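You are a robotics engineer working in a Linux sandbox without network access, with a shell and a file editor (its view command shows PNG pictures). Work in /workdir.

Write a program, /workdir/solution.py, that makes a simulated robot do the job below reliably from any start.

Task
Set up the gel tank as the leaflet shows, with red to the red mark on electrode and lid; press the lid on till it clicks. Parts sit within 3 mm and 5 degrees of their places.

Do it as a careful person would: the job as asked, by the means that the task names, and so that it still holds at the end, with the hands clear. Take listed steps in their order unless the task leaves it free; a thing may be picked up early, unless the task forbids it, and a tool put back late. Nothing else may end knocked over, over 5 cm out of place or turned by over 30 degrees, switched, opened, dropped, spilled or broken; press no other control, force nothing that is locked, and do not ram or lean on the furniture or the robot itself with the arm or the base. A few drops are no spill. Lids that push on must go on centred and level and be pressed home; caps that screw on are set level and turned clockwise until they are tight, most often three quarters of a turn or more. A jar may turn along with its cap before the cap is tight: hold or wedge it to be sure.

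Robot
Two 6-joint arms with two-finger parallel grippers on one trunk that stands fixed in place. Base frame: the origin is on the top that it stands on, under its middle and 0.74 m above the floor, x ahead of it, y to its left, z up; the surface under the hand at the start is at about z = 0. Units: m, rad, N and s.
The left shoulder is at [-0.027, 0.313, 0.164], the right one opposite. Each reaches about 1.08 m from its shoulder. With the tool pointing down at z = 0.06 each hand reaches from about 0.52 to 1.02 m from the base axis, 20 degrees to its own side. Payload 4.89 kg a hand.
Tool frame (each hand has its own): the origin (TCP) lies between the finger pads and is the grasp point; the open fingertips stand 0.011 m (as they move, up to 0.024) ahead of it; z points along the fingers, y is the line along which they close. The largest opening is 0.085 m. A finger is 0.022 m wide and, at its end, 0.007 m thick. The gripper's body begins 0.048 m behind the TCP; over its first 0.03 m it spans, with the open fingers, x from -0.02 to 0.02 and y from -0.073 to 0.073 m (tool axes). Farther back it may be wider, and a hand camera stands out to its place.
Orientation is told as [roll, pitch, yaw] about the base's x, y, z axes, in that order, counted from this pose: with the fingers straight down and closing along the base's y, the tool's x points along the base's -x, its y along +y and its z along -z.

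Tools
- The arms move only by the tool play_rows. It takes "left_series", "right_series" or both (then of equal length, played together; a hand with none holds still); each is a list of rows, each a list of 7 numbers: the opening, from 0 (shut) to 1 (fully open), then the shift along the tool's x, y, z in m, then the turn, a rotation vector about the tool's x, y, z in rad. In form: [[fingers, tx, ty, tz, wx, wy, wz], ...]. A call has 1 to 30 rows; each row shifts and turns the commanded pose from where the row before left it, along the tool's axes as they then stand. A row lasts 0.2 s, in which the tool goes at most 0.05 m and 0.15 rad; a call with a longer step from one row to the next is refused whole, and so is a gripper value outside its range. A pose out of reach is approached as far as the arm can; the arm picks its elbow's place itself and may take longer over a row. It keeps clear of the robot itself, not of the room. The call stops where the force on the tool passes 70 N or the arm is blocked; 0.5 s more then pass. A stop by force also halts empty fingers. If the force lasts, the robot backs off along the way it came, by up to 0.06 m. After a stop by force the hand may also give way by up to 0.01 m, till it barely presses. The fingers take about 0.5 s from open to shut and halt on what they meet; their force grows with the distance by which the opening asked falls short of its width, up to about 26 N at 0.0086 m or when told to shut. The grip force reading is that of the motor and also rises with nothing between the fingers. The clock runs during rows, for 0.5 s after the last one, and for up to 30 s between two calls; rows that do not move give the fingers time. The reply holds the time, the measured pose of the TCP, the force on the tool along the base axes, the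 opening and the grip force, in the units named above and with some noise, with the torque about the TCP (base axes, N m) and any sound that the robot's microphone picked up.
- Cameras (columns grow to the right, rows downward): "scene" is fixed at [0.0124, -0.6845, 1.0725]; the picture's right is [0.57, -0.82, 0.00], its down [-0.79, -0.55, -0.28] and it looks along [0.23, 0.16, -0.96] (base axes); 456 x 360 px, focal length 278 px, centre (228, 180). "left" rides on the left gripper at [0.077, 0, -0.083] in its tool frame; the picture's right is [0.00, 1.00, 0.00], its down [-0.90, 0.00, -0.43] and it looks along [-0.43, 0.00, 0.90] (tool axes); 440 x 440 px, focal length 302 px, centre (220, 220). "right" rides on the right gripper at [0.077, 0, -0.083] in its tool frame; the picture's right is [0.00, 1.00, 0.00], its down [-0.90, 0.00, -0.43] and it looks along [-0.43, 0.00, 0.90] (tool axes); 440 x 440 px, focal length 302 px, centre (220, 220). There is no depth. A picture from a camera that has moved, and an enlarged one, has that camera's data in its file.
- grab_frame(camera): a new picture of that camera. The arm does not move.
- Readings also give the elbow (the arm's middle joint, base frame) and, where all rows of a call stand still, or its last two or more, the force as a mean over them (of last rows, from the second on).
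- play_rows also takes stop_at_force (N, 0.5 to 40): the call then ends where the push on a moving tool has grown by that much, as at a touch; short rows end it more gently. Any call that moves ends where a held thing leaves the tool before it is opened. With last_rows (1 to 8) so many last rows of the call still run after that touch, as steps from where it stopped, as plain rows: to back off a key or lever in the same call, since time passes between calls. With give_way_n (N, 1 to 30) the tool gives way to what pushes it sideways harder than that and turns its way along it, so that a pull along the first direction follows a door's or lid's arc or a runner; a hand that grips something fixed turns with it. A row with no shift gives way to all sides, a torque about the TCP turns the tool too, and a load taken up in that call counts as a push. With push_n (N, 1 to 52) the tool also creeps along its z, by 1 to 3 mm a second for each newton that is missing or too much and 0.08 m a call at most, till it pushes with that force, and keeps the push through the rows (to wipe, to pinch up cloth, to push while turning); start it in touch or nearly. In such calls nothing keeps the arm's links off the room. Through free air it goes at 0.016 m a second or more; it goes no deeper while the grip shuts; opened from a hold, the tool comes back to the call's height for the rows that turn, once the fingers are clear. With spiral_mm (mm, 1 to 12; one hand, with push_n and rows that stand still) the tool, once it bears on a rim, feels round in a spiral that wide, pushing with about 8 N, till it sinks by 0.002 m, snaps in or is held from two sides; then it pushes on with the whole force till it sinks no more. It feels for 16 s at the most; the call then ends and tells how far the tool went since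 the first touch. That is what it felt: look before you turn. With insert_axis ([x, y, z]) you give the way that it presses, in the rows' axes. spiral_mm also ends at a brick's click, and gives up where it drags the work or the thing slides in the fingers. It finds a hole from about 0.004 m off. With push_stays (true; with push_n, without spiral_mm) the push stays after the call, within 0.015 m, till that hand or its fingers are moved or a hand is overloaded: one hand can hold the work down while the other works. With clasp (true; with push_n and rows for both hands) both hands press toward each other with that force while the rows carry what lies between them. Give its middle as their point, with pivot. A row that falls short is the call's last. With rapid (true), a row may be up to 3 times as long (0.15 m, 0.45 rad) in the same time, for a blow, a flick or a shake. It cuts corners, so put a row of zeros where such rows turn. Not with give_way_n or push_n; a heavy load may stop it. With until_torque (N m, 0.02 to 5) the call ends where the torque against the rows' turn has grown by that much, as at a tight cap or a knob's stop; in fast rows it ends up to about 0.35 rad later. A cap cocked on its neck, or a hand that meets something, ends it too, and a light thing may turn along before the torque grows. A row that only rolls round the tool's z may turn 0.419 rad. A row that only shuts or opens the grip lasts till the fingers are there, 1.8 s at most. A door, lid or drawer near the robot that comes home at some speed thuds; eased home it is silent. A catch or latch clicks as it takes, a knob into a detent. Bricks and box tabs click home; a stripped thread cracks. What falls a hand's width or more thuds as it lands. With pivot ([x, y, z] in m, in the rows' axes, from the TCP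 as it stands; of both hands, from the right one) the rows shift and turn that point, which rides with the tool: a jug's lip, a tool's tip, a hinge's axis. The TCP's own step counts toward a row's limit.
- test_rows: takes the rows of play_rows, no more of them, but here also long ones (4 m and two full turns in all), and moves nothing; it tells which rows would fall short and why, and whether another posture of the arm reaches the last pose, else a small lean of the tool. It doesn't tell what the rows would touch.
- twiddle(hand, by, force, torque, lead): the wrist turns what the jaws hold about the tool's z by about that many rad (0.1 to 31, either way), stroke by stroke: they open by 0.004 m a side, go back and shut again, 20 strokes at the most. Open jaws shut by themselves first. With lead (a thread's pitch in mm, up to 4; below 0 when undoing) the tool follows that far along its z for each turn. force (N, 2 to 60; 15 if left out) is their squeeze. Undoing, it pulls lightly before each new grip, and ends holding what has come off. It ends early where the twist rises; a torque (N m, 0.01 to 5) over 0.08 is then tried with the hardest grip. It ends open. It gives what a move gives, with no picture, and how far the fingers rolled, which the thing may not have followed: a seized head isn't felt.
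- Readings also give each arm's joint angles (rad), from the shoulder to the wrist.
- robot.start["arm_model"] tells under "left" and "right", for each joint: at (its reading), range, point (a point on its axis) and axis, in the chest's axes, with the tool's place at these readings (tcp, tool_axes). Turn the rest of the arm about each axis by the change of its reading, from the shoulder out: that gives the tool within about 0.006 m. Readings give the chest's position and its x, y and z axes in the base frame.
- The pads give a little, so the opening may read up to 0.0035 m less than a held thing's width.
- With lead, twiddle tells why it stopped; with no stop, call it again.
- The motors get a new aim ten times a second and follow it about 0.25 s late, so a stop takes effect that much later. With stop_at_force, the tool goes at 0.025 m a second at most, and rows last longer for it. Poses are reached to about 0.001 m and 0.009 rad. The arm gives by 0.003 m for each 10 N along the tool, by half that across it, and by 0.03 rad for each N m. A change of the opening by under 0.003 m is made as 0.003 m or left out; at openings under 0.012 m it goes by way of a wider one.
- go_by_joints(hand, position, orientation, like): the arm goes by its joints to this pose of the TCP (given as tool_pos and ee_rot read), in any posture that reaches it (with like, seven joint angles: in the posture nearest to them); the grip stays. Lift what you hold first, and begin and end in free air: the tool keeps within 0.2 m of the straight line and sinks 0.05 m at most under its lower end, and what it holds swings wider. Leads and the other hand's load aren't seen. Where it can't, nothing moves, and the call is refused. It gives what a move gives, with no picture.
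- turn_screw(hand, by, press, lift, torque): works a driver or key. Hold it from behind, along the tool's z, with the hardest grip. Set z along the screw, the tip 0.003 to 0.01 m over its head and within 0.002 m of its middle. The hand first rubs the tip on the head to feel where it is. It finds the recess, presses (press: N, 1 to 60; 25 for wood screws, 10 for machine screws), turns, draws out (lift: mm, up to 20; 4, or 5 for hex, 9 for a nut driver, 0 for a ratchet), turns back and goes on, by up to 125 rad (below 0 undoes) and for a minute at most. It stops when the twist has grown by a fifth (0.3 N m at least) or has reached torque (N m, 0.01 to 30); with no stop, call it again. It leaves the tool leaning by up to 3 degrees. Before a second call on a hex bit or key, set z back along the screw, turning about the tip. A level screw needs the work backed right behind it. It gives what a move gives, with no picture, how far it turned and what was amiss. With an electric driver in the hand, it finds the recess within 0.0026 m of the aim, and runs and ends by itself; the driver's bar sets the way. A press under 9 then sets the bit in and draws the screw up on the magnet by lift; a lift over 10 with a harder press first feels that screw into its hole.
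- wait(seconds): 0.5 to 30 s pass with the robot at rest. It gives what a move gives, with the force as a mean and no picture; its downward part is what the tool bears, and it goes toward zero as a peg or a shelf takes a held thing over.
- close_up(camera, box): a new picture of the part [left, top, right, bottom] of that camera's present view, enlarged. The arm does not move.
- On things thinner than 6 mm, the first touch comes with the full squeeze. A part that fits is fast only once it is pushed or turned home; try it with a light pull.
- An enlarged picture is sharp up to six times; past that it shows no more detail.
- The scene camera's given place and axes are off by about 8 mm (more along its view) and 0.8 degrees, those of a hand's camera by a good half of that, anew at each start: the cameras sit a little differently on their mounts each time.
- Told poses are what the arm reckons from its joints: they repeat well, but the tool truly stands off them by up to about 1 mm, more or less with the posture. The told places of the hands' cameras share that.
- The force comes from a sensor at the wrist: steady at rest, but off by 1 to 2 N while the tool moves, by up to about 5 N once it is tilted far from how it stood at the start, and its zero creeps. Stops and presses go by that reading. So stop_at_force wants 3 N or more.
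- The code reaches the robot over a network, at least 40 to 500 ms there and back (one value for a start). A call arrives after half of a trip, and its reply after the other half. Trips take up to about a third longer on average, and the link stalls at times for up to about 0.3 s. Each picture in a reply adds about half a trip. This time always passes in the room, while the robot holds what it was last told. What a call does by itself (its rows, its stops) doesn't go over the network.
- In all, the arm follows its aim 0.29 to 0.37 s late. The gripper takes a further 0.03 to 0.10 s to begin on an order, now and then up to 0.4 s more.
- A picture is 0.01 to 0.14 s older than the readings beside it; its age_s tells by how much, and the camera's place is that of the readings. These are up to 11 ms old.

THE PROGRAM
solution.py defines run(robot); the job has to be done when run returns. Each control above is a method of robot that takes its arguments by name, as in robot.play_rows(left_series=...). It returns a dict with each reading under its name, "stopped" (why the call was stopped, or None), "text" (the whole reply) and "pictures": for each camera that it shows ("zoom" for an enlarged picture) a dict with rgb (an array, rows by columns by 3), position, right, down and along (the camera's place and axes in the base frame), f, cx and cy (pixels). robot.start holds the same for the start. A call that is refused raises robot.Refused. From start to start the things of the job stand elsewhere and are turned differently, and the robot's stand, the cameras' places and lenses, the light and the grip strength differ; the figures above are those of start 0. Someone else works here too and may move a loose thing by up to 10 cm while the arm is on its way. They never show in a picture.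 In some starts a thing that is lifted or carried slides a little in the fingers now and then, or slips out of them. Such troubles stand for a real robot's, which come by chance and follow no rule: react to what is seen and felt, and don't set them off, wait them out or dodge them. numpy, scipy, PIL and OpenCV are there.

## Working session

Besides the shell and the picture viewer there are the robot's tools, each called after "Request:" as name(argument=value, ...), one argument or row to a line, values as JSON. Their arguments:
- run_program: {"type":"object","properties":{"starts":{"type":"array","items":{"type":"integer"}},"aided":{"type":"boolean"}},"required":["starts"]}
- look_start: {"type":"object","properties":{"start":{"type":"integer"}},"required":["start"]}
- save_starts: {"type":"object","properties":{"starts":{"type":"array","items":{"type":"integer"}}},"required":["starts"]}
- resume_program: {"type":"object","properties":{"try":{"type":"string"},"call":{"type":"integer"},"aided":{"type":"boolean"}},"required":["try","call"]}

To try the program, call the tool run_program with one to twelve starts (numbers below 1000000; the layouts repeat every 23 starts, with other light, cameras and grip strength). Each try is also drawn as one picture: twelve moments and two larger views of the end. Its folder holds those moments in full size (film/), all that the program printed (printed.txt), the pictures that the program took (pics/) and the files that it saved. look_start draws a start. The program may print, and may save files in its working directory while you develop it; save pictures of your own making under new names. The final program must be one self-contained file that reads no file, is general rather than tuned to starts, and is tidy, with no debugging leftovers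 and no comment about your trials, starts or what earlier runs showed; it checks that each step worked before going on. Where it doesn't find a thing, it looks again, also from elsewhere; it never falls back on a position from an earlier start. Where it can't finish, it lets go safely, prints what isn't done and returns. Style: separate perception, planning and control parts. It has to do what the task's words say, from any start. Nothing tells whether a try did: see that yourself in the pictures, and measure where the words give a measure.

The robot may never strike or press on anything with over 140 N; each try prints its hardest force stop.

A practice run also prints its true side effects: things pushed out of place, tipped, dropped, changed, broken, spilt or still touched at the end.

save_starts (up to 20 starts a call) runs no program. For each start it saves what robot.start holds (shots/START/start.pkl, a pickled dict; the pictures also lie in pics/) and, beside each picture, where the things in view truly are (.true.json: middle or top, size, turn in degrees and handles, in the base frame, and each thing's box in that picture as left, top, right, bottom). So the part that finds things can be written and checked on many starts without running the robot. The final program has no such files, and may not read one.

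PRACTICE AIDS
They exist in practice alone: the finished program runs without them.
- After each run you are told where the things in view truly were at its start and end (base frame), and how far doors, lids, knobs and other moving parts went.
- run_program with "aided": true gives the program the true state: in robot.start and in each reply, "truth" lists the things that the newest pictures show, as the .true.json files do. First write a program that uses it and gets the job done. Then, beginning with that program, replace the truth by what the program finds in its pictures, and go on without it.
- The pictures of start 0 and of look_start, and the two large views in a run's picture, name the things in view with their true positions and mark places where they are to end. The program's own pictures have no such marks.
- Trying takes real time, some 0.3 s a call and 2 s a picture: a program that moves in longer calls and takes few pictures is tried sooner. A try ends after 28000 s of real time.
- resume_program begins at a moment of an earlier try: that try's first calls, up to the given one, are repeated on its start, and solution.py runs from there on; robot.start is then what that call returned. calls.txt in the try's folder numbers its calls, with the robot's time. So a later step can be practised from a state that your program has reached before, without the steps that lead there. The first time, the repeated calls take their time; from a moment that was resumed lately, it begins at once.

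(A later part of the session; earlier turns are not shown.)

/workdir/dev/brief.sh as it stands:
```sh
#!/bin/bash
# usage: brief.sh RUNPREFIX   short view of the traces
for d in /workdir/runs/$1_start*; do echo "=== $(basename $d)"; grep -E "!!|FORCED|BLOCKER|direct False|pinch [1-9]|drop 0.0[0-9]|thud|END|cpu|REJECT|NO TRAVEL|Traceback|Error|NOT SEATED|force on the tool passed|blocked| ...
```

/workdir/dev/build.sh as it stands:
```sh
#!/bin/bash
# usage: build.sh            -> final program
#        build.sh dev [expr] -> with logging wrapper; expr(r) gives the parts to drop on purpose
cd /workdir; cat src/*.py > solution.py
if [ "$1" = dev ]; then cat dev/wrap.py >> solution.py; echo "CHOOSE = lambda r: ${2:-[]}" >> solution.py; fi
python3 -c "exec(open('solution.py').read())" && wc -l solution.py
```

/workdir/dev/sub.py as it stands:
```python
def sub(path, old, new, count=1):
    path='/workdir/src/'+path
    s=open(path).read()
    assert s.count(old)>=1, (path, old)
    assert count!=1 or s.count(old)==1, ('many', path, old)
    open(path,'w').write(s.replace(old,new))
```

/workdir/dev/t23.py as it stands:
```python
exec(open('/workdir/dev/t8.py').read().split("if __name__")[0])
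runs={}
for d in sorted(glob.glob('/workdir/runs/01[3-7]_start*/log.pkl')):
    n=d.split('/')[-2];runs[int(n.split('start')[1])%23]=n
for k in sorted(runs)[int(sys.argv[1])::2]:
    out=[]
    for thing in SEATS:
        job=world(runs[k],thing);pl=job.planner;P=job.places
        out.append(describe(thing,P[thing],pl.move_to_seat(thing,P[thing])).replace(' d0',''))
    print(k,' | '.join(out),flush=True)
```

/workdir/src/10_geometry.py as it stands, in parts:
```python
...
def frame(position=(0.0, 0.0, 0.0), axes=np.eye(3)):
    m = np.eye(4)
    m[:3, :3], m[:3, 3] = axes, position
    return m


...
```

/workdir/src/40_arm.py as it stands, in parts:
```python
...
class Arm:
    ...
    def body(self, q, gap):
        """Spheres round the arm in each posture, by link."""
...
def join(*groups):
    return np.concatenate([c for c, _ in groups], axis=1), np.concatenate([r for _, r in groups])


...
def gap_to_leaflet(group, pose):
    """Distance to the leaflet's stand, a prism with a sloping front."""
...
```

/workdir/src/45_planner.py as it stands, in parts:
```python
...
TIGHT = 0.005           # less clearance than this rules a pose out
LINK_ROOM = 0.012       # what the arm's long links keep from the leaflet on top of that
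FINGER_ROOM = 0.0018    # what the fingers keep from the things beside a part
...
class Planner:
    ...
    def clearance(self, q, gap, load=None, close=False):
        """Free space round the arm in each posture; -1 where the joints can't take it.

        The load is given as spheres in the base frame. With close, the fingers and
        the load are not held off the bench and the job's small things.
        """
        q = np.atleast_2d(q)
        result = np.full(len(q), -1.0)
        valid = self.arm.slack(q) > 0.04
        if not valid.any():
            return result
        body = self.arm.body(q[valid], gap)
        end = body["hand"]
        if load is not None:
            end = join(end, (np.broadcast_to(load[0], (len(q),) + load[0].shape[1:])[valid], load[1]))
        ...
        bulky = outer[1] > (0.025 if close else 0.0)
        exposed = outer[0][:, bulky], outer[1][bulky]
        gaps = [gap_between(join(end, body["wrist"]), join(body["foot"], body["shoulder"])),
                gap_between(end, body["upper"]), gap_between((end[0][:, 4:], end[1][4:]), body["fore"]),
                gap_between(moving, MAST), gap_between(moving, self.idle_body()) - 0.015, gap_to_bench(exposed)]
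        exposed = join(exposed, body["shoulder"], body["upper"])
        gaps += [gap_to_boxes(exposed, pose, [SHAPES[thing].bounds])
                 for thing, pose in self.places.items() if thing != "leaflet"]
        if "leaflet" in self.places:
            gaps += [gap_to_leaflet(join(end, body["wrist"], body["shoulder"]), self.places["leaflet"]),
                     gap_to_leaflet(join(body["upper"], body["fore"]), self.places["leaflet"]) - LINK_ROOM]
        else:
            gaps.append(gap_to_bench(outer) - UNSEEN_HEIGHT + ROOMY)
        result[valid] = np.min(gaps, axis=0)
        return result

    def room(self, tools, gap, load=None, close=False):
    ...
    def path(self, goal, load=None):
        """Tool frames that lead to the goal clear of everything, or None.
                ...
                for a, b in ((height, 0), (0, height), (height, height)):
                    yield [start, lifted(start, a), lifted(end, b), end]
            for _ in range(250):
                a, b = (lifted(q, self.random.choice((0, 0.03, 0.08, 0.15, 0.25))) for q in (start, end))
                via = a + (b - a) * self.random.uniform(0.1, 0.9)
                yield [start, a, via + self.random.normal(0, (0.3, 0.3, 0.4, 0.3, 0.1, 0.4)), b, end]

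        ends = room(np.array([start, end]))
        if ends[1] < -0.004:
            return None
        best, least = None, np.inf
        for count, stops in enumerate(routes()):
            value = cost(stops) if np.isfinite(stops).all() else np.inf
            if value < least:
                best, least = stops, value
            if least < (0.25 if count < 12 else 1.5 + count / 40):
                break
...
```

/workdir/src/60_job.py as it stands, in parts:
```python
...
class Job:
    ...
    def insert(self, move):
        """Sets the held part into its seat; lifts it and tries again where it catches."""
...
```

Request:
resume_program(
  try="016_start1",
  call=284,
  aided=true,
)

```text
start 1: the program ran to its end; ended at 686 s after 67 calls; force stops 0; side effects: gt lid is still touched; picture: runs/019_start1/film.png
truly, at the start (base frame, m): gel tank middle [0.63, 0.283, 0.024], turned 133.0 degrees; gel carrier middle [0.503, 0.197, 0.018], turned 163.0 degrees; black electrode plate middle [0.238, 0.153, 0.038], turned 45.0 degrees; red electrode plate middle [0.268, 0.183, 0.038], turned 45.0 degrees; casting gate middle [0.298, 0.213, 0.025], turned 45.0 degrees; casting gate middle [0.327, 0.243, 0.025], turned 45.0 degrees; green well comb middle [0.786, 0.546, 0.028], turned 45.0 degrees; yellow well comb middle [0.727, 0.486, 0.028], turned 45.0 degrees; purple well comb middle [0.757, 0.516, 0.028], turned 45.0 degrees; safety lid middle [0.652, 0.699, 0.032], turned 1.0 degrees; gel tank leaflet middle [0.359, 0.51, 0.133], turned 41.0 degrees
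truly, at the end (base frame, m): gel tank middle [0.63, 0.283, 0.024], turned 133.0 degrees; gel carrier middle [0.631, 0.283, 0.044], turned 133.0 degrees; black electrode plate middle [0.697, 0.211, 0.048], turned 133.0 degrees; red electrode plate middle [0.564, 0.354, 0.048], turned 133.0 degrees; casting gate middle [0.592, 0.325, 0.047], turned 133.0 degrees; casting gate middle [0.67, 0.241, 0.047], turned 133.0 degrees; green well comb middle [0.65, 0.263, 0.054], turned -47.0 degrees; yellow well comb middle [0.631, 0.283, 0.054], turned -47.0 degrees; purple well comb middle [0.612, 0.304, 0.054], turned 133.0 degrees; safety lid middle [0.632, 0.283, 0.134], turned 133.0 degrees; gel tank leaflet middle [0.35, 0.535, 0.133], turned 47.0 degrees
02.  72.] [-0.61  0.52  1.67  2.27  1.67  0.97] [0.35, 0.535, 0.133] 47.0 0 [1, 8, 13, 8, 76]
[654. 702.  72.] [-0.61  0.52  1.67  2.27  1.67  0.97] [0.35, 0.535, 0.133] 47.0 0 [1, 8, 13, 8, 80]
[654. 702.  72.] [-0.61  0.52  1.67  2.27  1.67  0.97] [0.35, 0.535, 0.133] 47.0 0 [1, 8, 14, 9, 81]
[654. 702.  92.] [-0.61  0.49  1.66  2.22  1.67  0.97] [0.35, 0.535, 0.133] 47.0 0 [1, 9, 32, 25, 82, 30]
[654. 702. 111.] [-0.61  0.47  1.63  2.18  1.67  0.97] [0.35, 0.535, 0.133] 47.0 0 [1, 11, 51, 43, 85, 30]
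[653. 702. 122.] [-0.61  0.46  1.62  2.15  1.67  0.97] [0.35, 0.535, 0.133] 47.0 0 [1, 11, 61, 52, 87, 30]
taken
[661. 675. 165.] [-0.58  0.4   1.58  2.05  1.66  0.76] [0.35, 0.535, 0.133] 47.0 0 [1, 19, 101, 94, 96, 30]
[667. 649. 167.] [-0.54  0.4   1.58  2.03  1.65  0.56] [0.35, 0.535, 0.133] 47.0 0 [1, 23, 108, 98, 102, 33]
[672. 622. 170.] [-0.5   0.39  1.58  2.01  1.64  0.35] [0.35, 0.535, 0.133] 47.0 0 [1, 28, 115, 103, 110, 40]
[676. 595. 174.] [-0.47  0.38  1.58  1.99  1.62  0.14] [0.35, 0.535, 0.133] 47.0 0 [1, 33, 126, 112, 122, 50]
[678. 568. 177.] [-0.43  0.37  1.58  1.98  1.61 -0.07] [0.35, 0.535, 0.133] 47.0 0 [1, 38, 135, 121, 133, 65]
[680. 543. 179.] [-0.39  0.36  1.58  1.95  1.61 -0.28] [0.35, 0.535, 0.133] 47.0 0 [1, 43, 146, 132, 147, 83]
[680. 516. 182.] [-0.36  0.35  1.58  1.94  1.59 -0.48] [0.35, 0.535, 0.133] 47.0 0 [1, 47, 157, 144, 160, 102]
[679. 490. 186.] [-0.32  0.34  1.58  1.92  1.58 -0.69] [0.35, 0.535, 0.133] 47.0 0 [1, 52, 169, 156, 168, 123]
[677. 464. 189.] [-0.29  0.33  1.58  1.9   1.57 -0.9 ] [0.35, 0.535, 0.133] 47.0 0 [1, 56, 182, 170, 180, 144]
[674. 438. 192.] [-0.26  0.32  1.58  1.88  1.56 -1.11] [0.35, 0.535, 0.133] 47.0 0 [1, 61, 193, 182, 193, 166]
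[669. 411. 195.] [-0.22  0.32  1.58  1.86  1.55 -1.31] [0.35, 0.535, 0.133] 47.0 0 [1, 65, 204, 195, 210, 164]
[664. 387. 198.] [-0.18  0.31  1.59  1.84  1.53 -1.53] [0.35, 0.535, 0.133] 47.0 0 [1, 70, 213, 207, 230, 162]
[658. 361. 202.] [-0.15  0.3   1.59  1.83  1.52 -1.73] [0.35, 0.535, 0.133] 47.0 0 [1, 74, 221, 221, 253, 164]
[651. 337. 205.] [-0.11  0.29  1.59  1.81  1.51 -1.94] [0.35, 0.535, 0.133] 47.0 0 [1, 78, 227, 233, 263, 169]
[642. 313. 209.] [-0.08  0.28  1.59  1.79  1.5  -2.15] [0.35, 0.535, 0.133] 47.0 0 [1, 82, 234, 245, 272, 177]
[633. 289. 212.] [-0.04  0.27  1.59  1.77  1.48 -2.36] [0.35, 0.535, 0.133] 47.0 0 [1, 86, 239, 256, 283, 190]
[629. 281. 173.] [-0.03  0.3   1.66  1.86  1.48 -2.42] [0.35, 0.535, 0.133] 47.0 0 [1, 86, 223, 237, 268, 176]
```

```bash
cd /workdir; head -30 runs/019_start1/printed.txt
```

```text
0 0.022083706792965757 [[ 0.    -1.     0.     0.   ]
 [-0.991 -0.     0.131  0.003]
 [-0.131 -0.    -0.991  0.071]
 [ 0.     0.     0.     1.   ]]
[683. 286. 151.] [0.08 0.54 1.36 1.66 1.77 1.45] [0.359, 0.51, 0.133] 41.0 0 [1, 84, 235, 322, 286]
[700. 368. 143.] [-0.06  0.52  1.41  1.76  1.75  1.35] [0.359, 0.51, 0.133] 41.0 0 [1, 70, 220, 259, 240]
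[706. 449. 136.] [-0.19  0.5   1.47  1.86  1.74  1.26] [0.359, 0.51, 0.133] 41.0 0 [1, 56, 191, 194, 185]
[700. 533. 131.] [-0.33  0.49  1.52  1.96  1.72  1.17] [0.359, 0.51, 0.133] 41.0 0 [1, 43, 142, 129, 131]
[684. 615. 125.] [-0.46  0.47  1.57  2.06  1.7   1.08] [0.359, 0.51, 0.133] 41.0 0 [1, 28, 88, 76, 89]
[655. 694. 122.] [-0.6   0.46  1.62  2.15  1.68  0.98] [0.359, 0.51, 0.133] 41.0 0 [1, 13, 61, 53, 79]
[656. 695. 122.] [-0.6   0.46  1.62  2.15  1.68  0.98] [0.359, 0.51, 0.133] 41.0 0 [1, 13, 61, 54, 79]
[654. 695. 121.] [-0.6   0.45  1.63  2.15  1.68  0.98] [0.359, 0.51, 0.133] 41.0 0 [1, 13, 60, 52, 77]
[654. 702.  72.] [-0.61  0.52  1.67  2.27  1.67  0.97] [0.35, 0.535, 0.133] 47.0 0 [1, 8, 13, 8, 76]
[654. 702.  72.] [-0.61  0.52  1.67  2.27  1.67  0.97] [0.35, 0.535, 0.133] 47.0 0 [1, 8, 13, 8, 80]
[654. 702.  72.] [-0.61  0.52  1.67  2.27  1.67  0.97] [0.35, 0.535, 0.133] 47.0 0 [1, 8, 14, 9, 81]
[654. 702.  92.] [-0.61  0.49  1.66  2.22  1.67  0.97] [0.35, 0.535, 0.133] 47.0 0 [1, 9, 32, 25, 82, 30]
[654. 702. 111.] [-0.61  0.47  1.63  2.18  1.67  0.97] [0.35, 0.535, 0.133] 47.0 0 [1, 11, 51, 43, 85, 30]
[653. 702. 122.] [-0.61  0.46  1.62  2.15  1.67  0.97] [0.35, 0.535, 0.133] 47.0 0 [1, 11, 61, 52, 87, 30]
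taken
[661. 675. 165.] [-0.58  0.4   1.58  2.05  1.66  0.76] [0.35, 0.535, 0.133] 47.0 0 [1, 19, 101, 94, 96, 30]
[667. 649. 167.] [-0.54  0.4   1.58  2.03  1.65  0.56] [0.35, 0.535, 0.133] 47.0 0 [1, 23, 108, 98, 102, 33]
[672. 622. 170.] [-0.5   0.39  1.58  2.01  1.64  0.35] [0.35, 0.535, 0.133] 47.0 0 [1, 28, 115, 103, 110, 40]
[676. 595. 174.] [-0.47  0.38  1.58  1.99  1.62  0.14] [0.35, 0.535, 0.133] 47.0 0 [1, 33, 126, 112, 122, 50]
[678. 568. 177.] [-0.43  0.37  1.58  1.98  1.61 -0.07] [0.35, 0.535, 0.133] 47.0 0 [1, 38, 135, 121, 133, 65]
[680. 543. 179.] [-0.39  0.36  1.58  1.95  1.61 -0.28] [0.35, 0.535, 0.133] 47.0 0 [1, 43, 146, 132, 147, 83]
[680. 516. 182.] [-0.36  0.35  1.58  1.94  1.59 -0.48] [0.35, 0.535, 0.133] 47.0 0 [1, 47, 157, 144, 160, 102]
[679. 490. 186.] [-0.32  0.34  1.58  1.92  1.58 -0.69] [0.35, 0.535, 0.133] 47.0 0 [1, 52, 169, 156, 168, 123]
[677. 464. 189.] [-0.29  0.33  1.58  1.9   1.57 -0.9 ] [0.35, 0.535, 0.133] 47.0 0 [1, 56, 182, 170, 180, 144]
[674. 438. 192.] [-0.26  0.32  1.58  1.88  1.56 -1.11] [0.35, 0.535, 0.133] 47.0 0 [1, 61, 193, 182, 193, 166]
[669. 411. 195.] [-0.22  0.32  1.58  1.86  1.55 -1.31] [0.35, 0.535, 0.133] 47.0 0 [1, 65, 204, 195, 210, 164]
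```

```bash
cd /workdir; cat > dev/e.py <<'E'
import sys; sys.path.insert(0,'/workdir/dev')
from sub import sub
sub('45_planner.py','''        if "leaflet" in self.places:
            gaps += [gap_to_leaflet(join(end, body["wrist"], body["shoulder"]), self.places["leaflet"]),
                     gap_to_leaflet(join(body["upper"], body["fore"]), self.places["leaflet"]) - LINK_ROOM]
''','''        if "leaflet" in self.places:
            leaflet = self.places["leaflet"]
            inner = np.minimum(gap_to_leaflet(body["shoulder"], leaflet),
                               gap_to_leaflet(body["upper"], leaflet) - LINK_ROOM)
            gaps += [gap_to_leaflet(end, leaflet),
                     gap_to_leaflet(join(body["wrist"], body["fore"]), leaflet) - LINK_ROOM,
                     np.maximum(inner, 0.008 + 0.2 * inner) if close else inner]
''')
sub('45_planner.py','''        The load is given as spheres in the base frame. With close, the fingers and
        the load are not held off the bench and the job's small things.
''','''        The load is given as spheres in the base frame. With close, the fingers and
        the load are not held off the bench and the job's small things, and the upper
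        arm may, as a last resort, come right up to the leaflet's stand.
''')
sub('45_planner.py','if ends[1] < -0.004:','if ends[1] < -LINK_ROOM:')
sub('45_planner.py',"# what the arm's long links keep from the leaflet on top of that","# what the arm's links keep from the leaflet on top of that")
E
python3 dev/e.py; export OMP_NUM_THREADS=1 OPENBLAS_NUM_THREADS=1; dev/build.sh; cp /tmp/a0.txt /tmp/b0.txt;  cp /tmp/a1.txt /tmp/b1.txt; python3 dev/t23.py 0 > /tmp/a0.txt & python3 dev/t23.py 1 > /tmp/a1.txt; wait; diff <(sort -n /tmp/b0.txt /tmp/b1.txt) <(sort -n /tmp/a0.txt /tmp/a1.txt)
```

```text
2140 solution.py
2c2
< 1 #0 m70 t0/0 | #0 m70 t0/0 | #0 m68 t0/0 | #0 m71 t0/0 | #0 m70 t0/0 | #0 m57 t0/0 | #0 m64 t0/0 | #0 m50 t0/0 | NONE
---
> 1 #0 m70 t0/0 | #0 m70 t0/0 | #0 m68 t0/0 | #0 m70 t0/0 | #0 m69 t8/7 | #0 m57 t0/0 | #0 m64 t0/0 | #0 m50 t0/0 | #0 m40 t0/0
4c4
< 3 #0 m70 t0/0 | #0 m70 t0/0 | #0 m68 t0/0 | #0 m69 t0/0 | #0 m71 t0/0 | #0 m72 t0/0 | #0 m72 t0/0 | #0 m68 t0/0 | #0 m69 t0/0
---
> 3 #0 m70 t0/0 | #0 m70 t0/0 | #0 m68 t0/0 | #0 m69 t8/7 | #0 m70 t0/0 | #0 m72 t0/0 | #0 m72 t0/0 | #0 m68 t0/0 | #0 m69 t0/0
6c6
< 5 #0 m70 t0/0 | #0 m70 t0/0 | #0 m55 t7/7 | #0 m70 t0/0 | #0 m69 t8/8 | #0 m72 t0/0 | #0 m72 t0/0 | #0 m50 t22/23 | #0 m50 t15/15
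---
> 5 #0 m70 t0/0 | #0 m70 t0/0 | #0 m55 t7/7 | #0 m69 t8/8 | #0 m65 t15/15 | #0 m72 t0/0 | #0 m72 t0/0 | #0 m50 t22/23 | #0 m50 t15/15
10c10
< 9 #0 m69 t0/0 | #0 m70 t0/0 | #0 m59 t15/15 | #0 m70 t0/0 | #0 m71 t0/0 | #0 m72 t0/0 | #0 m72 t0/0 | #0 m72 t0/0 | #0 m59 t15/15
---
> 9 #0 m69 t0/0 | #0 m70 t0/0 | #0 m59 t15/15 | #0 m70 t0/0 | #0 m71 t0/0 | #0 m72 t0/0 | #0 m72 t0/0 | #0 m72 t0/0 | #0 m58 t22/23
18,19c18,19
< 17 #0 m70 t0/0 | #0 m70 t0/0 | #0 m67 t0/0 | #0 m71 t0/0 | #0 m71 t0/0 | #0 m72 t0/0 | #0 m72 t0/0 | #0 m72 t0/0 | #0 m60 t0/0
< 18 #0 m70 t0/0 | #0 m70 t0/0 | #0 m68 t0/0 | #0 m72 t0/0 | #0 m72 t0/0 | #0 m72 t0/0 | #0 m72 t0/0 | #0 m71 t0/0 | #1 m53 t0/0
---
> 17 #0 m70 t0/0 | #0 m70 t0/0 | #0 m67 t0/0 | #0 m71 t0/0 | #0 m69 t7/7 | #0 m72 t0/0 | #0 m72 t0/0 | #0 m72 t0/0 | #0 m60 t0/0
> 18 #0 m70 t0/0 | #0 m70 t0/0 | #0 m68 t0/0 | #0 m72 t0/0 | #0 m72 t0/0 | #0 m72 t0/0 | #0 m72 t0/0 | #0 m71 t0/0 | #1 m52 t0/0
21c21
< 20 #0 m70 t0/0 | #0 m70 t0/0 | #0 m68 t0/0 | #0 m72 t0/0 | #0 m69 t7/8 | #0 m69 t8/8 | #0 m72 t0/0 | #0 m47 t15/15 | #0 m69 t0/0
---
> 20 #0 m70 t0/0 | #0 m70 t0/0 | #0 m68 t0/0 | #0 m72 t0/0 | #0 m66 t7/8 | #0 m69 t8/8 | #0 m72 t0/0 | #0 m47 t15/15 | #0 m69 t0/0
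23c23
< 22 #0 m70 t0/0 | #0 m70 t0/0 | #0 m68 t0/0 | #0 m69 t8/8 | #0 m69 t8/8 | #0 m70 t0/0 | #0 m72 t0/0 | #0 m61 t0/0 | #0 m38 t8/8
---
> 22 #0 m69 t0/0 | #0 m70 t0/0 | #0 m68 t0/0 | #0 m69 t8/8 | #0 m69 t8/8 | #0 m70 t0/0 | #0 m72 t0/0 | #0 m61 t0/0 | #0 m42 t0/0
```

```bash
cd /workdir; dev/build.sh dev "[['tank lid'],['tank purple comb'],['tank first gate'],[],[]][r.integers(5)]"
```

```text
2315 solution.py
```

Request:
run_program(
  starts=[139,137,151,143,135,147,140,149],
  aided=true,
)

```text
start 139: the program ran to its end; ended at 528 s after 200 calls; force stops 0; side effects: none; picture: runs/020_start139/film.png
truly, at the start (base frame, m): gel tank middle [0.63, 0.283, 0.024], turned 133.0 degrees; gel carrier middle [0.503, 0.197, 0.018], turned 163.0 degrees; black electrode plate middle [0.238, 0.153, 0.038], turned 45.0 degrees; red electrode plate middle [0.268, 0.183, 0.038], turned 45.0 degrees; casting gate middle [0.298, 0.213, 0.025], turned 45.0 degrees; casting gate middle [0.327, 0.243, 0.025], turned 45.0 degrees; green well comb middle [0.786, 0.546, 0.028], turned 45.0 degrees; yellow well comb middle [0.727, 0.486, 0.028], turned 45.0 degrees; purple well comb middle [0.757, 0.516, 0.028], turned 45.0 degrees; safety lid middle [0.652, 0.699, 0.032], turned 1.0 degrees; gel tank leaflet middle [0.359, 0.51, 0.133], turned 41.0 degrees
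truly, at the end (base frame, m): gel tank middle [0.63, 0.283, 0.024], turned 133.0 degrees; gel carrier middle [0.63, 0.282, 0.044], turned 133.0 degrees; black electrode plate middle [0.696, 0.21, 0.048], turned 133.0 degrees; red electrode plate middle [0.564, 0.355, 0.048], turned 132.0 degrees; casting gate middle [0.298, 0.213, 0.025], turned 45.0 degrees; casting gate middle [0.509, 0.303, 0.008], turned 56.0 degrees; green well comb middle [0.786, 0.546, 0.028], turned 45.0 degrees; yellow well comb middle [0.727, 0.486, 0.028], turned 45.0 degrees; purple well comb middle [0.757, 0.516, 0.028], turned 45.0 degrees; safety lid middle [0.652, 0.699, 0.032], turned 1.0 degrees; gel tank leaflet middle [0.359, 0.51, 0.133], turned 41.0 degrees
Looking again: the first gate slipped out of the fingers.
Looking again: the first gate can't be reached.
Looking again: the first gate can't be reached.
Stopped: the first gate was not found again.
Not done: first gate, second gate, purple comb, yellow comb, green comb, lid.

start 137: the program ran to its end; ended at 462 s after 276 calls; force stops 0; side effects: none; picture: runs/020_start137/film.png
truly, at the start (base frame, m): gel tank middle [0.552, 0.327, 0.024], turned 88.0 degrees; gel carrier middle [0.406, 0.13, 0.018], turned 47.0 degrees; black electrode plate middle [0.238, 0.153, 0.038], turned 45.0 degrees; red electrode plate middle [0.268, 0.183, 0.038], turned 45.0 degrees; casting gate middle [0.298, 0.213, 0.025], turned 45.0 degrees; casting gate middle [0.327, 0.243, 0.025], turned 45.0 degrees; green well comb middle [0.786, 0.546, 0.028], turned 45.0 degrees; yellow well comb middle [0.727, 0.486, 0.028], turned 45.0 degrees; purple well comb middle [0.757, 0.516, 0.028], turned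 45.0 degrees; safety lid middle [0.721, 0.685, 0.032], turned -129.0 degrees; gel tank leaflet middle [0.388, 0.534, 0.133], turned 46.0 degrees
truly, at the end (base frame, m): gel tank middle [0.552, 0.327, 0.024], turned 88.0 degrees; gel carrier middle [0.553, 0.327, 0.044], turned 88.0 degrees; black electrode plate middle [0.55, 0.229, 0.048], turned 88.0 degrees; red electrode plate middle [0.555, 0.425, 0.048], turned 88.0 degrees; casting gate middle [0.553, 0.384, 0.047], turned 88.0 degrees; casting gate middle [0.55, 0.27, 0.047], turned 88.0 degrees; green well comb middle [0.552, 0.3, 0.054], turned 88.0 degrees; yellow well comb middle [0.553, 0.328, 0.054], turned 88.0 degrees; purple well comb middle [0.554, 0.355, 0.054], turned 88.0 degrees; safety lid middle [0.552, 0.327, 0.072], turned 89.0 degrees; gel tank leaflet middle [0.388, 0.534, 0.133], turned 46.0 degrees
Looking again: the tank was not where it had been.
The gel tank is set up and its lid has clicked.

start 151: the program ran to its end; ended at 694 s after 380 calls; force stops 0; side effects: none; picture: runs/020_start151/film.png
truly, at the start (base frame, m): gel tank middle [0.252, -0.55, 0.024], turned 100.0 degrees; gel carrier middle [0.118, -0.254, 0.018], turned -179.0 degrees; black electrode plate middle [0.34, -0.177, 0.038], turned -90.0 degrees; red electrode plate middle [0.34, -0.219, 0.038], turned -90.0 degrees; casting gate middle [0.34, -0.261, 0.025], turned -90.0 degrees; casting gate middle [0.34, -0.303, 0.025], turned -90.0 degrees; green well comb middle [0.23, -0.842, 0.028], turned -90.0 degrees; yellow well comb middle [0.23, -0.758, 0.028], turned -90.0 degrees; purple well comb middle [0.23, -0.8, 0.028], turned -90.0 degrees; safety lid middle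 [0.375, -0.795, 0.032], turned 90.0 degrees; scrap dish middle [0.29, 0.1, 0.013], turned -90.0 degrees; crusted electrode middle [0.42, 0.2, 0.023], turned -90.0 degrees; clamp nut middle [0.27, 0.312, 0.12], turned -90.0 degrees; gel tank leaflet middle [0.581, -0.598, 0.133], turned -95.0 degrees
truly, at the end (base frame, m): gel tank middle [0.252, -0.55, 0.024], turned 99.0 degrees; gel carrier middle [0.252, -0.55, 0.044], turned 99.0 degrees; black electrode plate middle [0.268, -0.647, 0.048], turned 99.0 degrees; red electrode plate middle [0.237, -0.453, 0.048], turned -81.0 degrees; casting gate middle [0.243, -0.493, 0.047], turned -81.0 degrees; casting gate middle [0.26, -0.607, 0.047], turned -81.0 degrees; green well comb middle [0.257, -0.578, 0.054], turned -81.0 degrees; yellow well comb middle [0.252, -0.55, 0.054], turned -81.0 degrees; purple well comb middle [0.247, -0.523, 0.054], turned -81.0 degrees; safety lid middle [0.252, -0.55, 0.072], turned 99.0 degrees; gel tank leaflet middle [0.581, -0.598, 0.133], turned -95.0 degrees; clamp nut middle [0.27, 0.312, 0.12], turned -90.0 degrees
Looking again: the black electrode slipped out of the fingers.
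Looking again: the first gate slipped out of the fingers.
Looking again: the yellow comb does not go into its seat.
Looking again: the lid is not where it was.
Looking again: the lid slipped out of the fingers.
The gel tank is set up and its lid has clicked.

start 143: the program ran to its end; ended at 471 s after 268 calls; force stops 0; side effects: none; picture: runs/020_start143/film.png
truly, at the start (base frame, m): gel tank middle [0.798, 0.369, 0.024], turned 100.0 degrees; gel carrier middle [0.3, 0.443, 0.018], turned 12.0 degrees; black electrode plate middle [0.38, 0.295, 0.038], turned 45.0 degrees; red electrode plate middle [0.409, 0.325, 0.038], turned 45.0 degrees; casting gate middle [0.439, 0.354, 0.025], turned 45.0 degrees; casting gate middle [0.469, 0.384, 0.025], turned 45.0 degrees; green well comb middle [0.928, 0.687, 0.028], turned 45.0 degrees; yellow well comb middle [0.868, 0.628, 0.028], turned 45.0 degrees; purple well comb middle [0.898, 0.658, 0.028], turned 45.0 degrees; safety lid middle [0.904, 0.819, 0.032], turned -140.0 degrees; gel tank leaflet middle [0.505, 0.673, 0.133], turned 50.0 degrees
truly, at the end (base frame, m): gel tank middle [0.798, 0.369, 0.024], turned 100.0 degrees; gel carrier middle [0.798, 0.369, 0.044], turned -81.0 degrees; black electrode plate middle [0.815, 0.273, 0.048], turned 100.0 degrees; red electrode plate middle [0.782, 0.465, 0.048], turned 100.0 degrees; casting gate middle [0.808, 0.312, 0.047], turned 100.0 degrees; casting gate middle [0.789, 0.425, 0.047], turned 100.0 degrees; green well comb middle [0.803, 0.342, 0.054], turned -81.0 degrees; yellow well comb middle [0.798, 0.369, 0.054], turned 99.0 degrees; purple well comb middle [0.794, 0.397, 0.054], turned 100.0 degrees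; safety lid middle [0.798, 0.369, 0.072], turned 100.0 degrees; gel tank leaflet middle [0.505, 0.673, 0.133], turned 50.0 degrees
Looking again: the tank was not where it had been.
The gel tank is set up and its lid has clicked.

start 135: the program ran to its end; ended at 448 s after 273 calls; force stops 0; side effects: none; picture: runs/020_start135/film.png
truly, at the start (base frame, m): gel tank middle [0.701, 0.26, 0.024], turned 40.0 degrees; gel carrier middle [0.494, 0.238, 0.018], turned 87.0 degrees; black electrode plate middle [0.38, 0.295, 0.038], turned 45.0 degrees; red electrode plate middle [0.409, 0.325, 0.038], turned 45.0 degrees; casting gate middle [0.439, 0.354, 0.025], turned 45.0 degrees; casting gate middle [0.469, 0.384, 0.025], turned 45.0 degrees; green well comb middle [0.928, 0.687, 0.028], turned 45.0 degrees; yellow well comb middle [0.868, 0.628, 0.028], turned 45.0 degrees; purple well comb middle [0.898, 0.658, 0.028], turned 45.0 degrees; safety lid middle [0.791, 0.511, 0.032], turned 170.0 degrees; gel tank leaflet middle [0.533, 0.712, 0.133], turned 63.0 degrees
truly, at the end (base frame, m): gel tank middle [0.701, 0.26, 0.024], turned 40.0 degrees; gel carrier middle [0.702, 0.26, 0.044], turned 40.0 degrees; black electrode plate middle [0.627, 0.196, 0.048], turned 40.0 degrees; red electrode plate middle [0.777, 0.323, 0.048], turned 40.0 degrees; casting gate middle [0.745, 0.297, 0.047], turned 40.0 degrees; casting gate middle [0.658, 0.222, 0.047], turned 40.0 degrees; green well comb middle [0.681, 0.241, 0.054], turned 40.0 degrees; yellow well comb middle [0.703, 0.259, 0.054], turned 40.0 degrees; purple well comb middle [0.724, 0.278, 0.054], turned 41.0 degrees; safety lid middle [0.701, 0.26, 0.072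], turned 40.0 degrees
Looking again: the black electrode slipped out of the fingers.
Looking again: the tank was not where it had been.
The gel tank is set up and its lid has clicked.

start 147: the program ran to its end; ended at 453 s after 265 calls; force stops 0; side effects: none; picture: runs/020_start147/film.png
truly, at the start (base frame, m): gel tank middle [0.491, 0.306, 0.024], turned 162.0 degrees; gel carrier middle [0.101, 0.177, 0.018], turned -85.0 degrees; black electrode plate middle [0.238, 0.153, 0.038], turned 45.0 degrees; red electrode plate middle [0.268, 0.183, 0.038], turned 45.0 degrees; casting gate middle [0.298, 0.213, 0.025], turned 45.0 degrees; casting gate middle [0.327, 0.243, 0.025], turned 45.0 degrees; green well comb middle [0.786, 0.546, 0.028], turned 45.0 degrees; yellow well comb middle [0.727, 0.486, 0.028], turned 45.0 degrees; purple well comb middle [0.757, 0.516, 0.028], turned 45.0 degrees; safety lid middle [0.643, 0.724, 0.032], turned -67.0 degrees; gel tank leaflet middle [0.335, 0.575, 0.133], turned 42.0 degrees
truly, at the end (base frame, m): gel tank middle [0.492, 0.306, 0.024], turned 162.0 degrees; gel carrier middle [0.492, 0.306, 0.044], turned -18.0 degrees; black electrode plate middle [0.585, 0.276, 0.048], turned 162.0 degrees; red electrode plate middle [0.398, 0.336, 0.048], turned -18.0 degrees; casting gate middle [0.437, 0.324, 0.047], turned -18.0 degrees; casting gate middle [0.546, 0.289, 0.047], turned -18.0 degrees; green well comb middle [0.519, 0.298, 0.054], turned -18.0 degrees; yellow well comb middle [0.492, 0.307, 0.054], turned -18.0 degrees; purple well comb middle [0.465, 0.315, 0.054], turned -18.0 degrees; safety lid middle [0.492, 0.306, 0.072], turned 162.0 degrees; gel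 tank leaflet middle [0.335, 0.575, 0.133], turned 42.0 degrees
Looking again: the carrier is not where it was.
Looking again: the tank was not where it had been.
The gel tank is set up and its lid has clicked.

start 140: the program ran to its end; ended at 503 s after 290 calls; force stops 0; side effects: none; picture: runs/020_start140/film.png
truly, at the start (base frame, m): gel tank middle [0.237, -0.574, 0.024], turned 89.0 degrees; gel carrier middle [0.383, -0.399, 0.018], turned -130.0 degrees; black electrode plate middle [0.34, -0.177, 0.038], turned -90.0 degrees; red electrode plate middle [0.34, -0.219, 0.038], turned -90.0 degrees; casting gate middle [0.34, -0.261, 0.025], turned -90.0 degrees; casting gate middle [0.34, -0.303, 0.025], turned -90.0 degrees; green well comb middle [0.23, -0.842, 0.028], turned -90.0 degrees; yellow well comb middle [0.23, -0.758, 0.028], turned -90.0 degrees; purple well comb middle [0.23, -0.8, 0.028], turned -90.0 degrees; safety lid middle [0.393, -0.789, 0.032], turned 92.0 degrees; scrap dish middle [0.29, 0.1, 0.013], turned -90.0 degrees; crusted electrode middle [0.42, 0.2, 0.023], turned -90.0 degrees
truly, at the end (base frame, m): gel tank middle [0.237, -0.574, 0.024], turned 89.0 degrees; gel carrier middle [0.237, -0.574, 0.044], turned -91.0 degrees; black electrode plate middle [0.235, -0.672, 0.048], turned -91.0 degrees; red electrode plate middle [0.239, -0.476, 0.048], turned -91.0 degrees; casting gate middle [0.238, -0.517, 0.047], turned -91.0 degrees; casting gate middle [0.236, -0.631, 0.047], turned -91.0 degrees; green well comb middle [0.237, -0.603, 0.054], turned -90.0 degrees; yellow well comb middle [0.237, -0.575, 0.054], turned -91.0 degrees; purple well comb middle [0.238, -0.547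, 0.054], turned -91.0 degrees; safety lid middle [0.237, -0.574, 0.072], turned 89.0 degrees; gel tank leaflet middle [0.574, -0.457, 0.133], turned -93.0 degrees
Looking again: the tank was not where it had been.
Looking again: the lid is not where it was.
The gel tank is set up and its lid has clicked.

start 149: the program ran to its end; ended at 376 s after 233 calls; force stops 0; side effects: none; picture: runs/020_start149/film.png
truly, at the start (base frame, m): gel tank middle [0.109, -0.658, 0.024], turned 178.0 degrees; gel carrier middle [0.35, -0.592, 0.018], turned 84.0 degrees; black electrode plate middle [0.29, -0.227, 0.038], turned -90.0 degrees; red electrode plate middle [0.29, -0.269, 0.038], turned -90.0 degrees; casting gate middle [0.29, -0.311, 0.025], turned -90.0 degrees; casting gate middle [0.29, -0.353, 0.025], turned -90.0 degrees; green well comb middle [0.18, -0.892, 0.028], turned -90.0 degrees; yellow well comb middle [0.18, -0.808, 0.028], turned -90.0 degrees; purple well comb middle [0.18, -0.85, 0.028], turned -90.0 degrees; safety lid middle [0.301, -0.849, 0.032], turned -92.0 degrees; crusted electrode middle [0.37, 0.15, 0.023], turned -90.0 degrees; gel tank leaflet middle [0.498, -0.565, 0.133], turned -90.0 degrees; scrap dish middle [0.24, 0.05, 0.013], turned -90.0 degrees; clamp nut middle [0.22, 0.262, 0.12], turned -90.0 degrees
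truly, at the end (base frame, m): gel tank middle [0.109, -0.658, 0.024], turned 178.0 degrees; gel carrier middle [0.109, -0.658, 0.044], turned -2.0 degrees; black electrode plate middle [0.207, -0.662, 0.048], turned 178.0 degrees; red electrode plate middle [0.01, -0.656, 0.048], turned 178.0 degrees; casting gate middle [0.166, -0.66, 0.047], turned 178.0 degrees; casting gate middle [0.051, -0.657, 0.047], turned 178.0 degrees; green well comb middle [0.137, -0.659, 0.054], turned 178.0 degrees; yellow well comb middle [0.109, -0.658, 0.054], turned 178.0 degrees; purple well comb middle [0.081, -0.657, 0.054], turned 178.0 degrees; safety lid middle [0.109, -0.658, 0.072], turned 178.0 degrees; clamp nut middle [0.22, 0.262, 0.12], turned -90.0 degrees; gel tank leaflet middle [0.498, -0.565, 0.133], turned -90.0 degrees; clamp bar middle [0.22, 0.35, 0.105], turned -90.0 degrees; electrode cover middle [0.22, 0.35, 0.1], turned -90.0 degrees
Looking again: the fingers missed the lid.
The gel tank is set up and its lid has clicked.
```

```bash
cd /workdir; grep -n "shift first gate" runs/020_start139/trace.txt | head -1; sed -n '/shift first gate/,$p' runs/020_start139/trace.txt | cut -c1-150 | head -120; dev/brief.sh 020 130 | grep -v END | sed -n '/start140/,$p' | head -70
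```

```text
89: 169.9 > shift first gate #87
 169.9 > shift first gate #87
 169.9  > plan first gate #87
 169.9   = direct True pinch 0 merit 0.068 drop 0.0 tilt 8/7 tip [ 0.   0.3 18.5]
 169.9  > take first gate #87
 175.3   pic 25 take
 175.3   accept first gate 0.96/47 moved 0.6mm 0.2deg err [ 3.  -0.3  0.1] yaw 44.8/45.0 tilt 0.0/0
 186.0  > insert #95
 186.0   FORCED WRONG TANK
 186.0     #96 play_rows STOP stopped in row 11 (left hand): the held thing left the tool; the commanded pose is now the measured one  F [-0.2 -1.   1
 190.2   !! Setback the first gate slipped out of the fingers
 190.2  > put_back #97
 190.2  > search_for first gate #97
 192.7   pic 26 look
 195.9   pic 27 look
 195.9   > hunt first gate #101
 195.9    REJECT first gate 0.49/61 moved 38.4mm 125.3deg err [ 4.1  2.2 20.9] yaw -114.3/56.0 tilt 53.7/75
 195.9    = False
 200.3   pic 28 look
 200.3   > hunt first gate #103
 200.3    REJECT first gate 0.47/45 moved 68.2mm 84.9deg err [-13.    9.4   2.8] yaw 2.6/56.0 tilt 77.6/75
 200.3    = False
 206.2   pic 29 look
 206.2   > hunt first gate #105
 206.2    REJECT first gate 0.54/202 moved 45.6mm 131.3deg err [ 1.2 -4.2 10.4] yaw -119.6/56.0 tilt 125.3/75
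 206.2    = False
 213.1   pic 30 look
 213.1   > hunt first gate #107
 213.1    REJECT first gate 0.47/209 moved 45.7mm 132.4deg err [ 0.8 -3.4  9.9] yaw -132.9/56.0 tilt 123.8/75
 213.1    = False
 219.5   pic 31 roam
 219.5   > hunt first gate #109
 219.5    REJECT first gate 0.47/181 moved 52.1mm 140.5deg err [ 1.6 -1.7  5.9] yaw -143.9/56.0 tilt 59.8/75
 219.5    = False
 225.6   pic 32 roam
 225.6   > hunt first gate #111
 225.6    accept first gate 0.59/121 moved 53.2mm 149.4deg err [-0.  -0.2  3.3] yaw -162.9/56.0 tilt 62.0/75
 225.6    = True
 233.4   pic 33 look
 236.4   pic 34 look
 239.8   pic 35 look
 239.8   REJECT first gate 0.52/16 moved 0.5mm 0.2deg err [0.2 0.2 3.2] yaw -163.1/56.0 tilt 62.0/75
 247.6   pic 36 roam
 247.6   > hunt first gate #119
 247.6    REJECT first gate 0.54/157 moved 1.5mm 7.5deg err [ 0.5 -0.5  3.4] yaw -157.0/56.0 tilt 65.9/75
 247.6    = False
 256.3   pic 37 roam
 256.3   > hunt first gate #121
 256.3    accept first gate 0.56/168 moved 42.2mm 178.2deg err [ 1.2 -1.4  4.3] yaw 15.6/56.0 tilt 116.5/75
 256.3    = True
 273.6   pic 38 look
 276.6   pic 39 look
 280.0   pic 40 look
 280.0   accept first gate 0.57/18 moved 0.9mm 1.4deg err [ 0.5 -0.3  3.7] yaw 15.9/56.0 tilt 117.1/75
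 280.0  NOT SEATED first gate [-14.   18.  -36.4]
 280.0 > shift first gate #128
 280.0  > plan first gate #128
 287.1   pic 41 roam
 291.4   pic 42 roam
 291.4   !! Setback the first gate can't be reached
 291.4  > put_back #132
 291.4  > search_for first gate #132
 323.5   pic 43 look
 326.6   pic 44 look
 326.6   > hunt first gate #136
 326.6    REJECT first gate 0.97/9 moved 0.2mm 0.3deg err [ 0.6 -0.3  3.7] yaw 15.9/56.0 tilt 117.2/75
 326.6    = False
 331.4   pic 45 look
 331.4   > hunt first gate #138
 331.4    accept first gate 0.56/83 moved 41.7mm 165.7deg err [-1.2 -0.3  6.9] yaw -175.0/56.0 tilt 77.5/75
 331.4    = True
 336.1   pic 46 look
 338.7   pic 47 look
 341.9   pic 48 look
 341.9   REJECT first gate 0.27/40 moved 1.3mm 2.8deg err [-1.6 -0.5  6.5] yaw -171.6/56.0 tilt 76.7/75
 345.9   pic 49 look
 345.9   > hunt first gate #146
 345.9    accept first gate 0.59/60 moved 1.9mm 9.8deg err [-1.5  0.6  7.5] yaw -176.0/56.0 tilt 71.4/75
 345.9    = True
 361.6   pic 50 look
 372.1   pic 51 look
 376.8   pic 52 look
 376.8   accept first gate 0.68/48 moved 0.8mm 2.1deg err [-1.3  1.   7.2] yaw -174.7/56.0 tilt 72.0/75
 376.8  NOT SEATED first gate [-11.8  18.5 -32.9]
 376.8 > shift first gate #154
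 376.8  > plan first gate #154
 382.0   pic 53 roam
 386.5   pic 54 roam
 386.5   !! Setback the first gate can't be reached
 386.5  > put_back #158
 386.5  > search_for first gate #158
 418.7   pic 55 look
 421.7   pic 56 look
 421.7   > hunt first gate #162
 421.7    accept first gate 0.61/37 moved 46.6mm 158.6deg err [ 3.1 -0.1 21.1] yaw -62.0/56.0 tilt 86.2/75
 421.7    = True
 426.1   pic 57 look
 428.7   pic 58 look
 431.9   pic 59 look
 431.9   REJECT first gate 0.19/108 moved 3.7mm 3.6deg err [ 1.6 -0.4 18.1] yaw -62.3/56.0 tilt 84.9/75
 434.8   pic 60 look
 434.8   > hunt first gate #170
 434.8    REJECT first gate 0.51/47 moved 6.8mm 9.2deg err [ 0.  -2.5 12.5] yaw -15.0/56.0 tilt 94.1/75
 434.8    = False
 440.0   pic 61 look
 440.0   > hunt first gate #172
 440.0    REJECT first gate 0.32/98 moved 11.8mm 4.1deg err [ 0.9 -0.6  8.3] yaw -41.4/56.0 tilt 89.3/75
 440.0    = False
 445.9   pic 62 look
 445.9   > hunt first gate #174
 445.9    REJECT first gate 0.53/44 moved 49.3mm 168.3deg err [-2.7 -1.   6.4] yaw 8.0/56.0 tilt 73.5/75
 445.9    = False
 452.3   pic 63 roam
 452.3   > hunt first gate #176
 452.3    REJECT first gate 0.41/173 moved 7.3mm 175.6deg err [ 1.5 -1.9  5.5] yaw -131.5/56.0 tilt 113.2/75
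 452.3    = False
 458.7   pic 64 roam
 458.7   > hunt first gate #178
 458.7    accept first gate 0.56/44 moved 41.6mm 177.0deg err [ 1.1  2.8 11.5] yaw 142.1/56.0 tilt 90.2/75
 458.7    = True
 466.2   pic 65 look
=== 020_start140
 345.2   = direct True pinch 1 merit 0.045 drop 0.0 tilt 15/15 tip [ 0.  -4.1 50.8]
 363.6   FORCED WRONG TANK
 368.1   REJECT tank 0.02/74 moved 0.2mm 0.0deg err [ 27.6 -75.9  -0.8] yaw 101.0/89.0 tilt 0.0/0
 374.4    REJECT tank 0.02/210 moved 2.3mm 0.6deg err [ 25.2 -75.9  -0.8] yaw 101.7/89.0 tilt 0.0/0
 401.5    !! Setback the tank was not where it had been
 409.1   = direct True pinch 1 merit 0.045 drop 0.0 tilt 15/15 tip [ 0.  -4.1 50.8]
 412.5   REJECT lid 0.08/201 moved 0.5mm 0.8deg err [-18.9 -96.6  -0. ] yaw 91.7/92.0 tilt 0.0/0
 412.5   !! Setback the lid is not where it was
 444.0   = direct True pinch 1 merit 0.038 drop 0.0 tilt 15/15 tip [ 0.   1.2 50.7]
 465.9   REJECT tank 0.48/96 moved 0.1mm 0.1deg err [-0.9 -0.6 -0.2] yaw 89.3/89.0 tilt 0.0/0
 503.2 cpu 52 calls 290 pics 77
=== 020_start143
 278.7   FORCED WRONG TANK
 283.2   REJECT tank 0.08/41 moved 0.5mm 0.0deg err [20.1 77.5  0.8] yaw 111.4/100.0 tilt 0.0/0
 288.3    REJECT tank 0.05/250 moved 4.5mm 0.2deg err [23.2 74.4  0.8] yaw 111.2/100.0 tilt 0.0/0
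 309.1    !! Setback the tank was not where it had been
 323.1  NOT SEATED purple comb [ 241.7 -146.1  -25.7]
 470.6 cpu 57 calls 268 pics 72
=== 020_start147
 135.9   REJECT carrier 0.06/326 moved 0.5mm 0.5deg err [-29.5  58.2   0.1] yaw 95.5/-85.0 tilt 0.0/0
 135.9   !! Setback the carrier is not where it was
 144.6  NOT SEATED carrier [284.7 287.7 -26.6]
 192.5   FORCED WRONG TANK
 196.8   REJECT tank 0.09/155 moved 0.3mm 0.0deg err [41.  70.9  0.9] yaw 177.5/162.0 tilt 0.0/0
 212.9    REJECT tank 0.02/229 moved 0.2mm 0.2deg err [40.8 70.5  1. ] yaw 177.2/162.0 tilt 0.0/0
 237.4    !! Setback the tank was not where it had been
 249.8  NOT SEATED first gate [ 97.8 147.6 -21.1]
 452.4 cpu 49 calls 265 pics 70
=== 020_start149
 328.3   !! Setback the fingers missed the lid
 375.9 cpu 43 calls 233 pics 56
=== 020_start151
 132.8     #61 in row 12 (right hand): the held thing left the tool; the commanded pose is now the measured
 137.2   !! Setback the black electrode slipped out of the fingers
 153.2  NOT SEATED black electrode [ 269.4 -128.8  -43.7]
 166.7   = direct False pinch 1 merit 0.031 drop 0.0 tilt 0/0 tip [-2.  0.  1.]
 221.7  NOT SEATED black electrode [ 177.7 -160.5  -43.2]
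 221.7   = direct True pinch 1 merit 0.005 drop 0.0 tilt 37/53 tip [ 3.7  0.  40.8]
 257.5   = direct True pinch 3 merit 0.018 drop 0.0 tilt 7/8 tip [10.9 25.5 26. ]
 321.5   !! Setback the first gate slipped out of the fingers
 337.1  NOT SEATED first gate [ 213.3 -128.9  -21.3]
 515.2   !! Setback the yellow comb does not go into its seat
 527.9   NO TRAVEL to [  48.7 -660.6  306. ] from [ 264.3 -758.1  370.4]
 545.8  NOT SEATED yellow comb [-202.4   50.9  -14. ]
 611.4   = direct True pinch 1 merit 0.043 drop 0.0 tilt 23/23 tip [ 0.   6.2 53.2]
 617.5   REJECT lid 0.07/139 moved 3.6mm 1.4deg err [42.3 27.6 -0. ] yaw 91.1/92.0 tilt 0.0/0
 617.5   !! Setback the lid is not where it was
 626.9   = direct True pinch 1 merit 0.044 drop 0.0 tilt 23/23 tip [ 0.   6.2 53.2]
 643.3   !! Setback the lid slipped out of the fingers
 651.7   = direct True pinch 1 merit 0.044 drop 0.0 tilt 22/23 tip [ 0.   6.2 53.2]
 694.0 cpu 86 calls 380 pics 98
```

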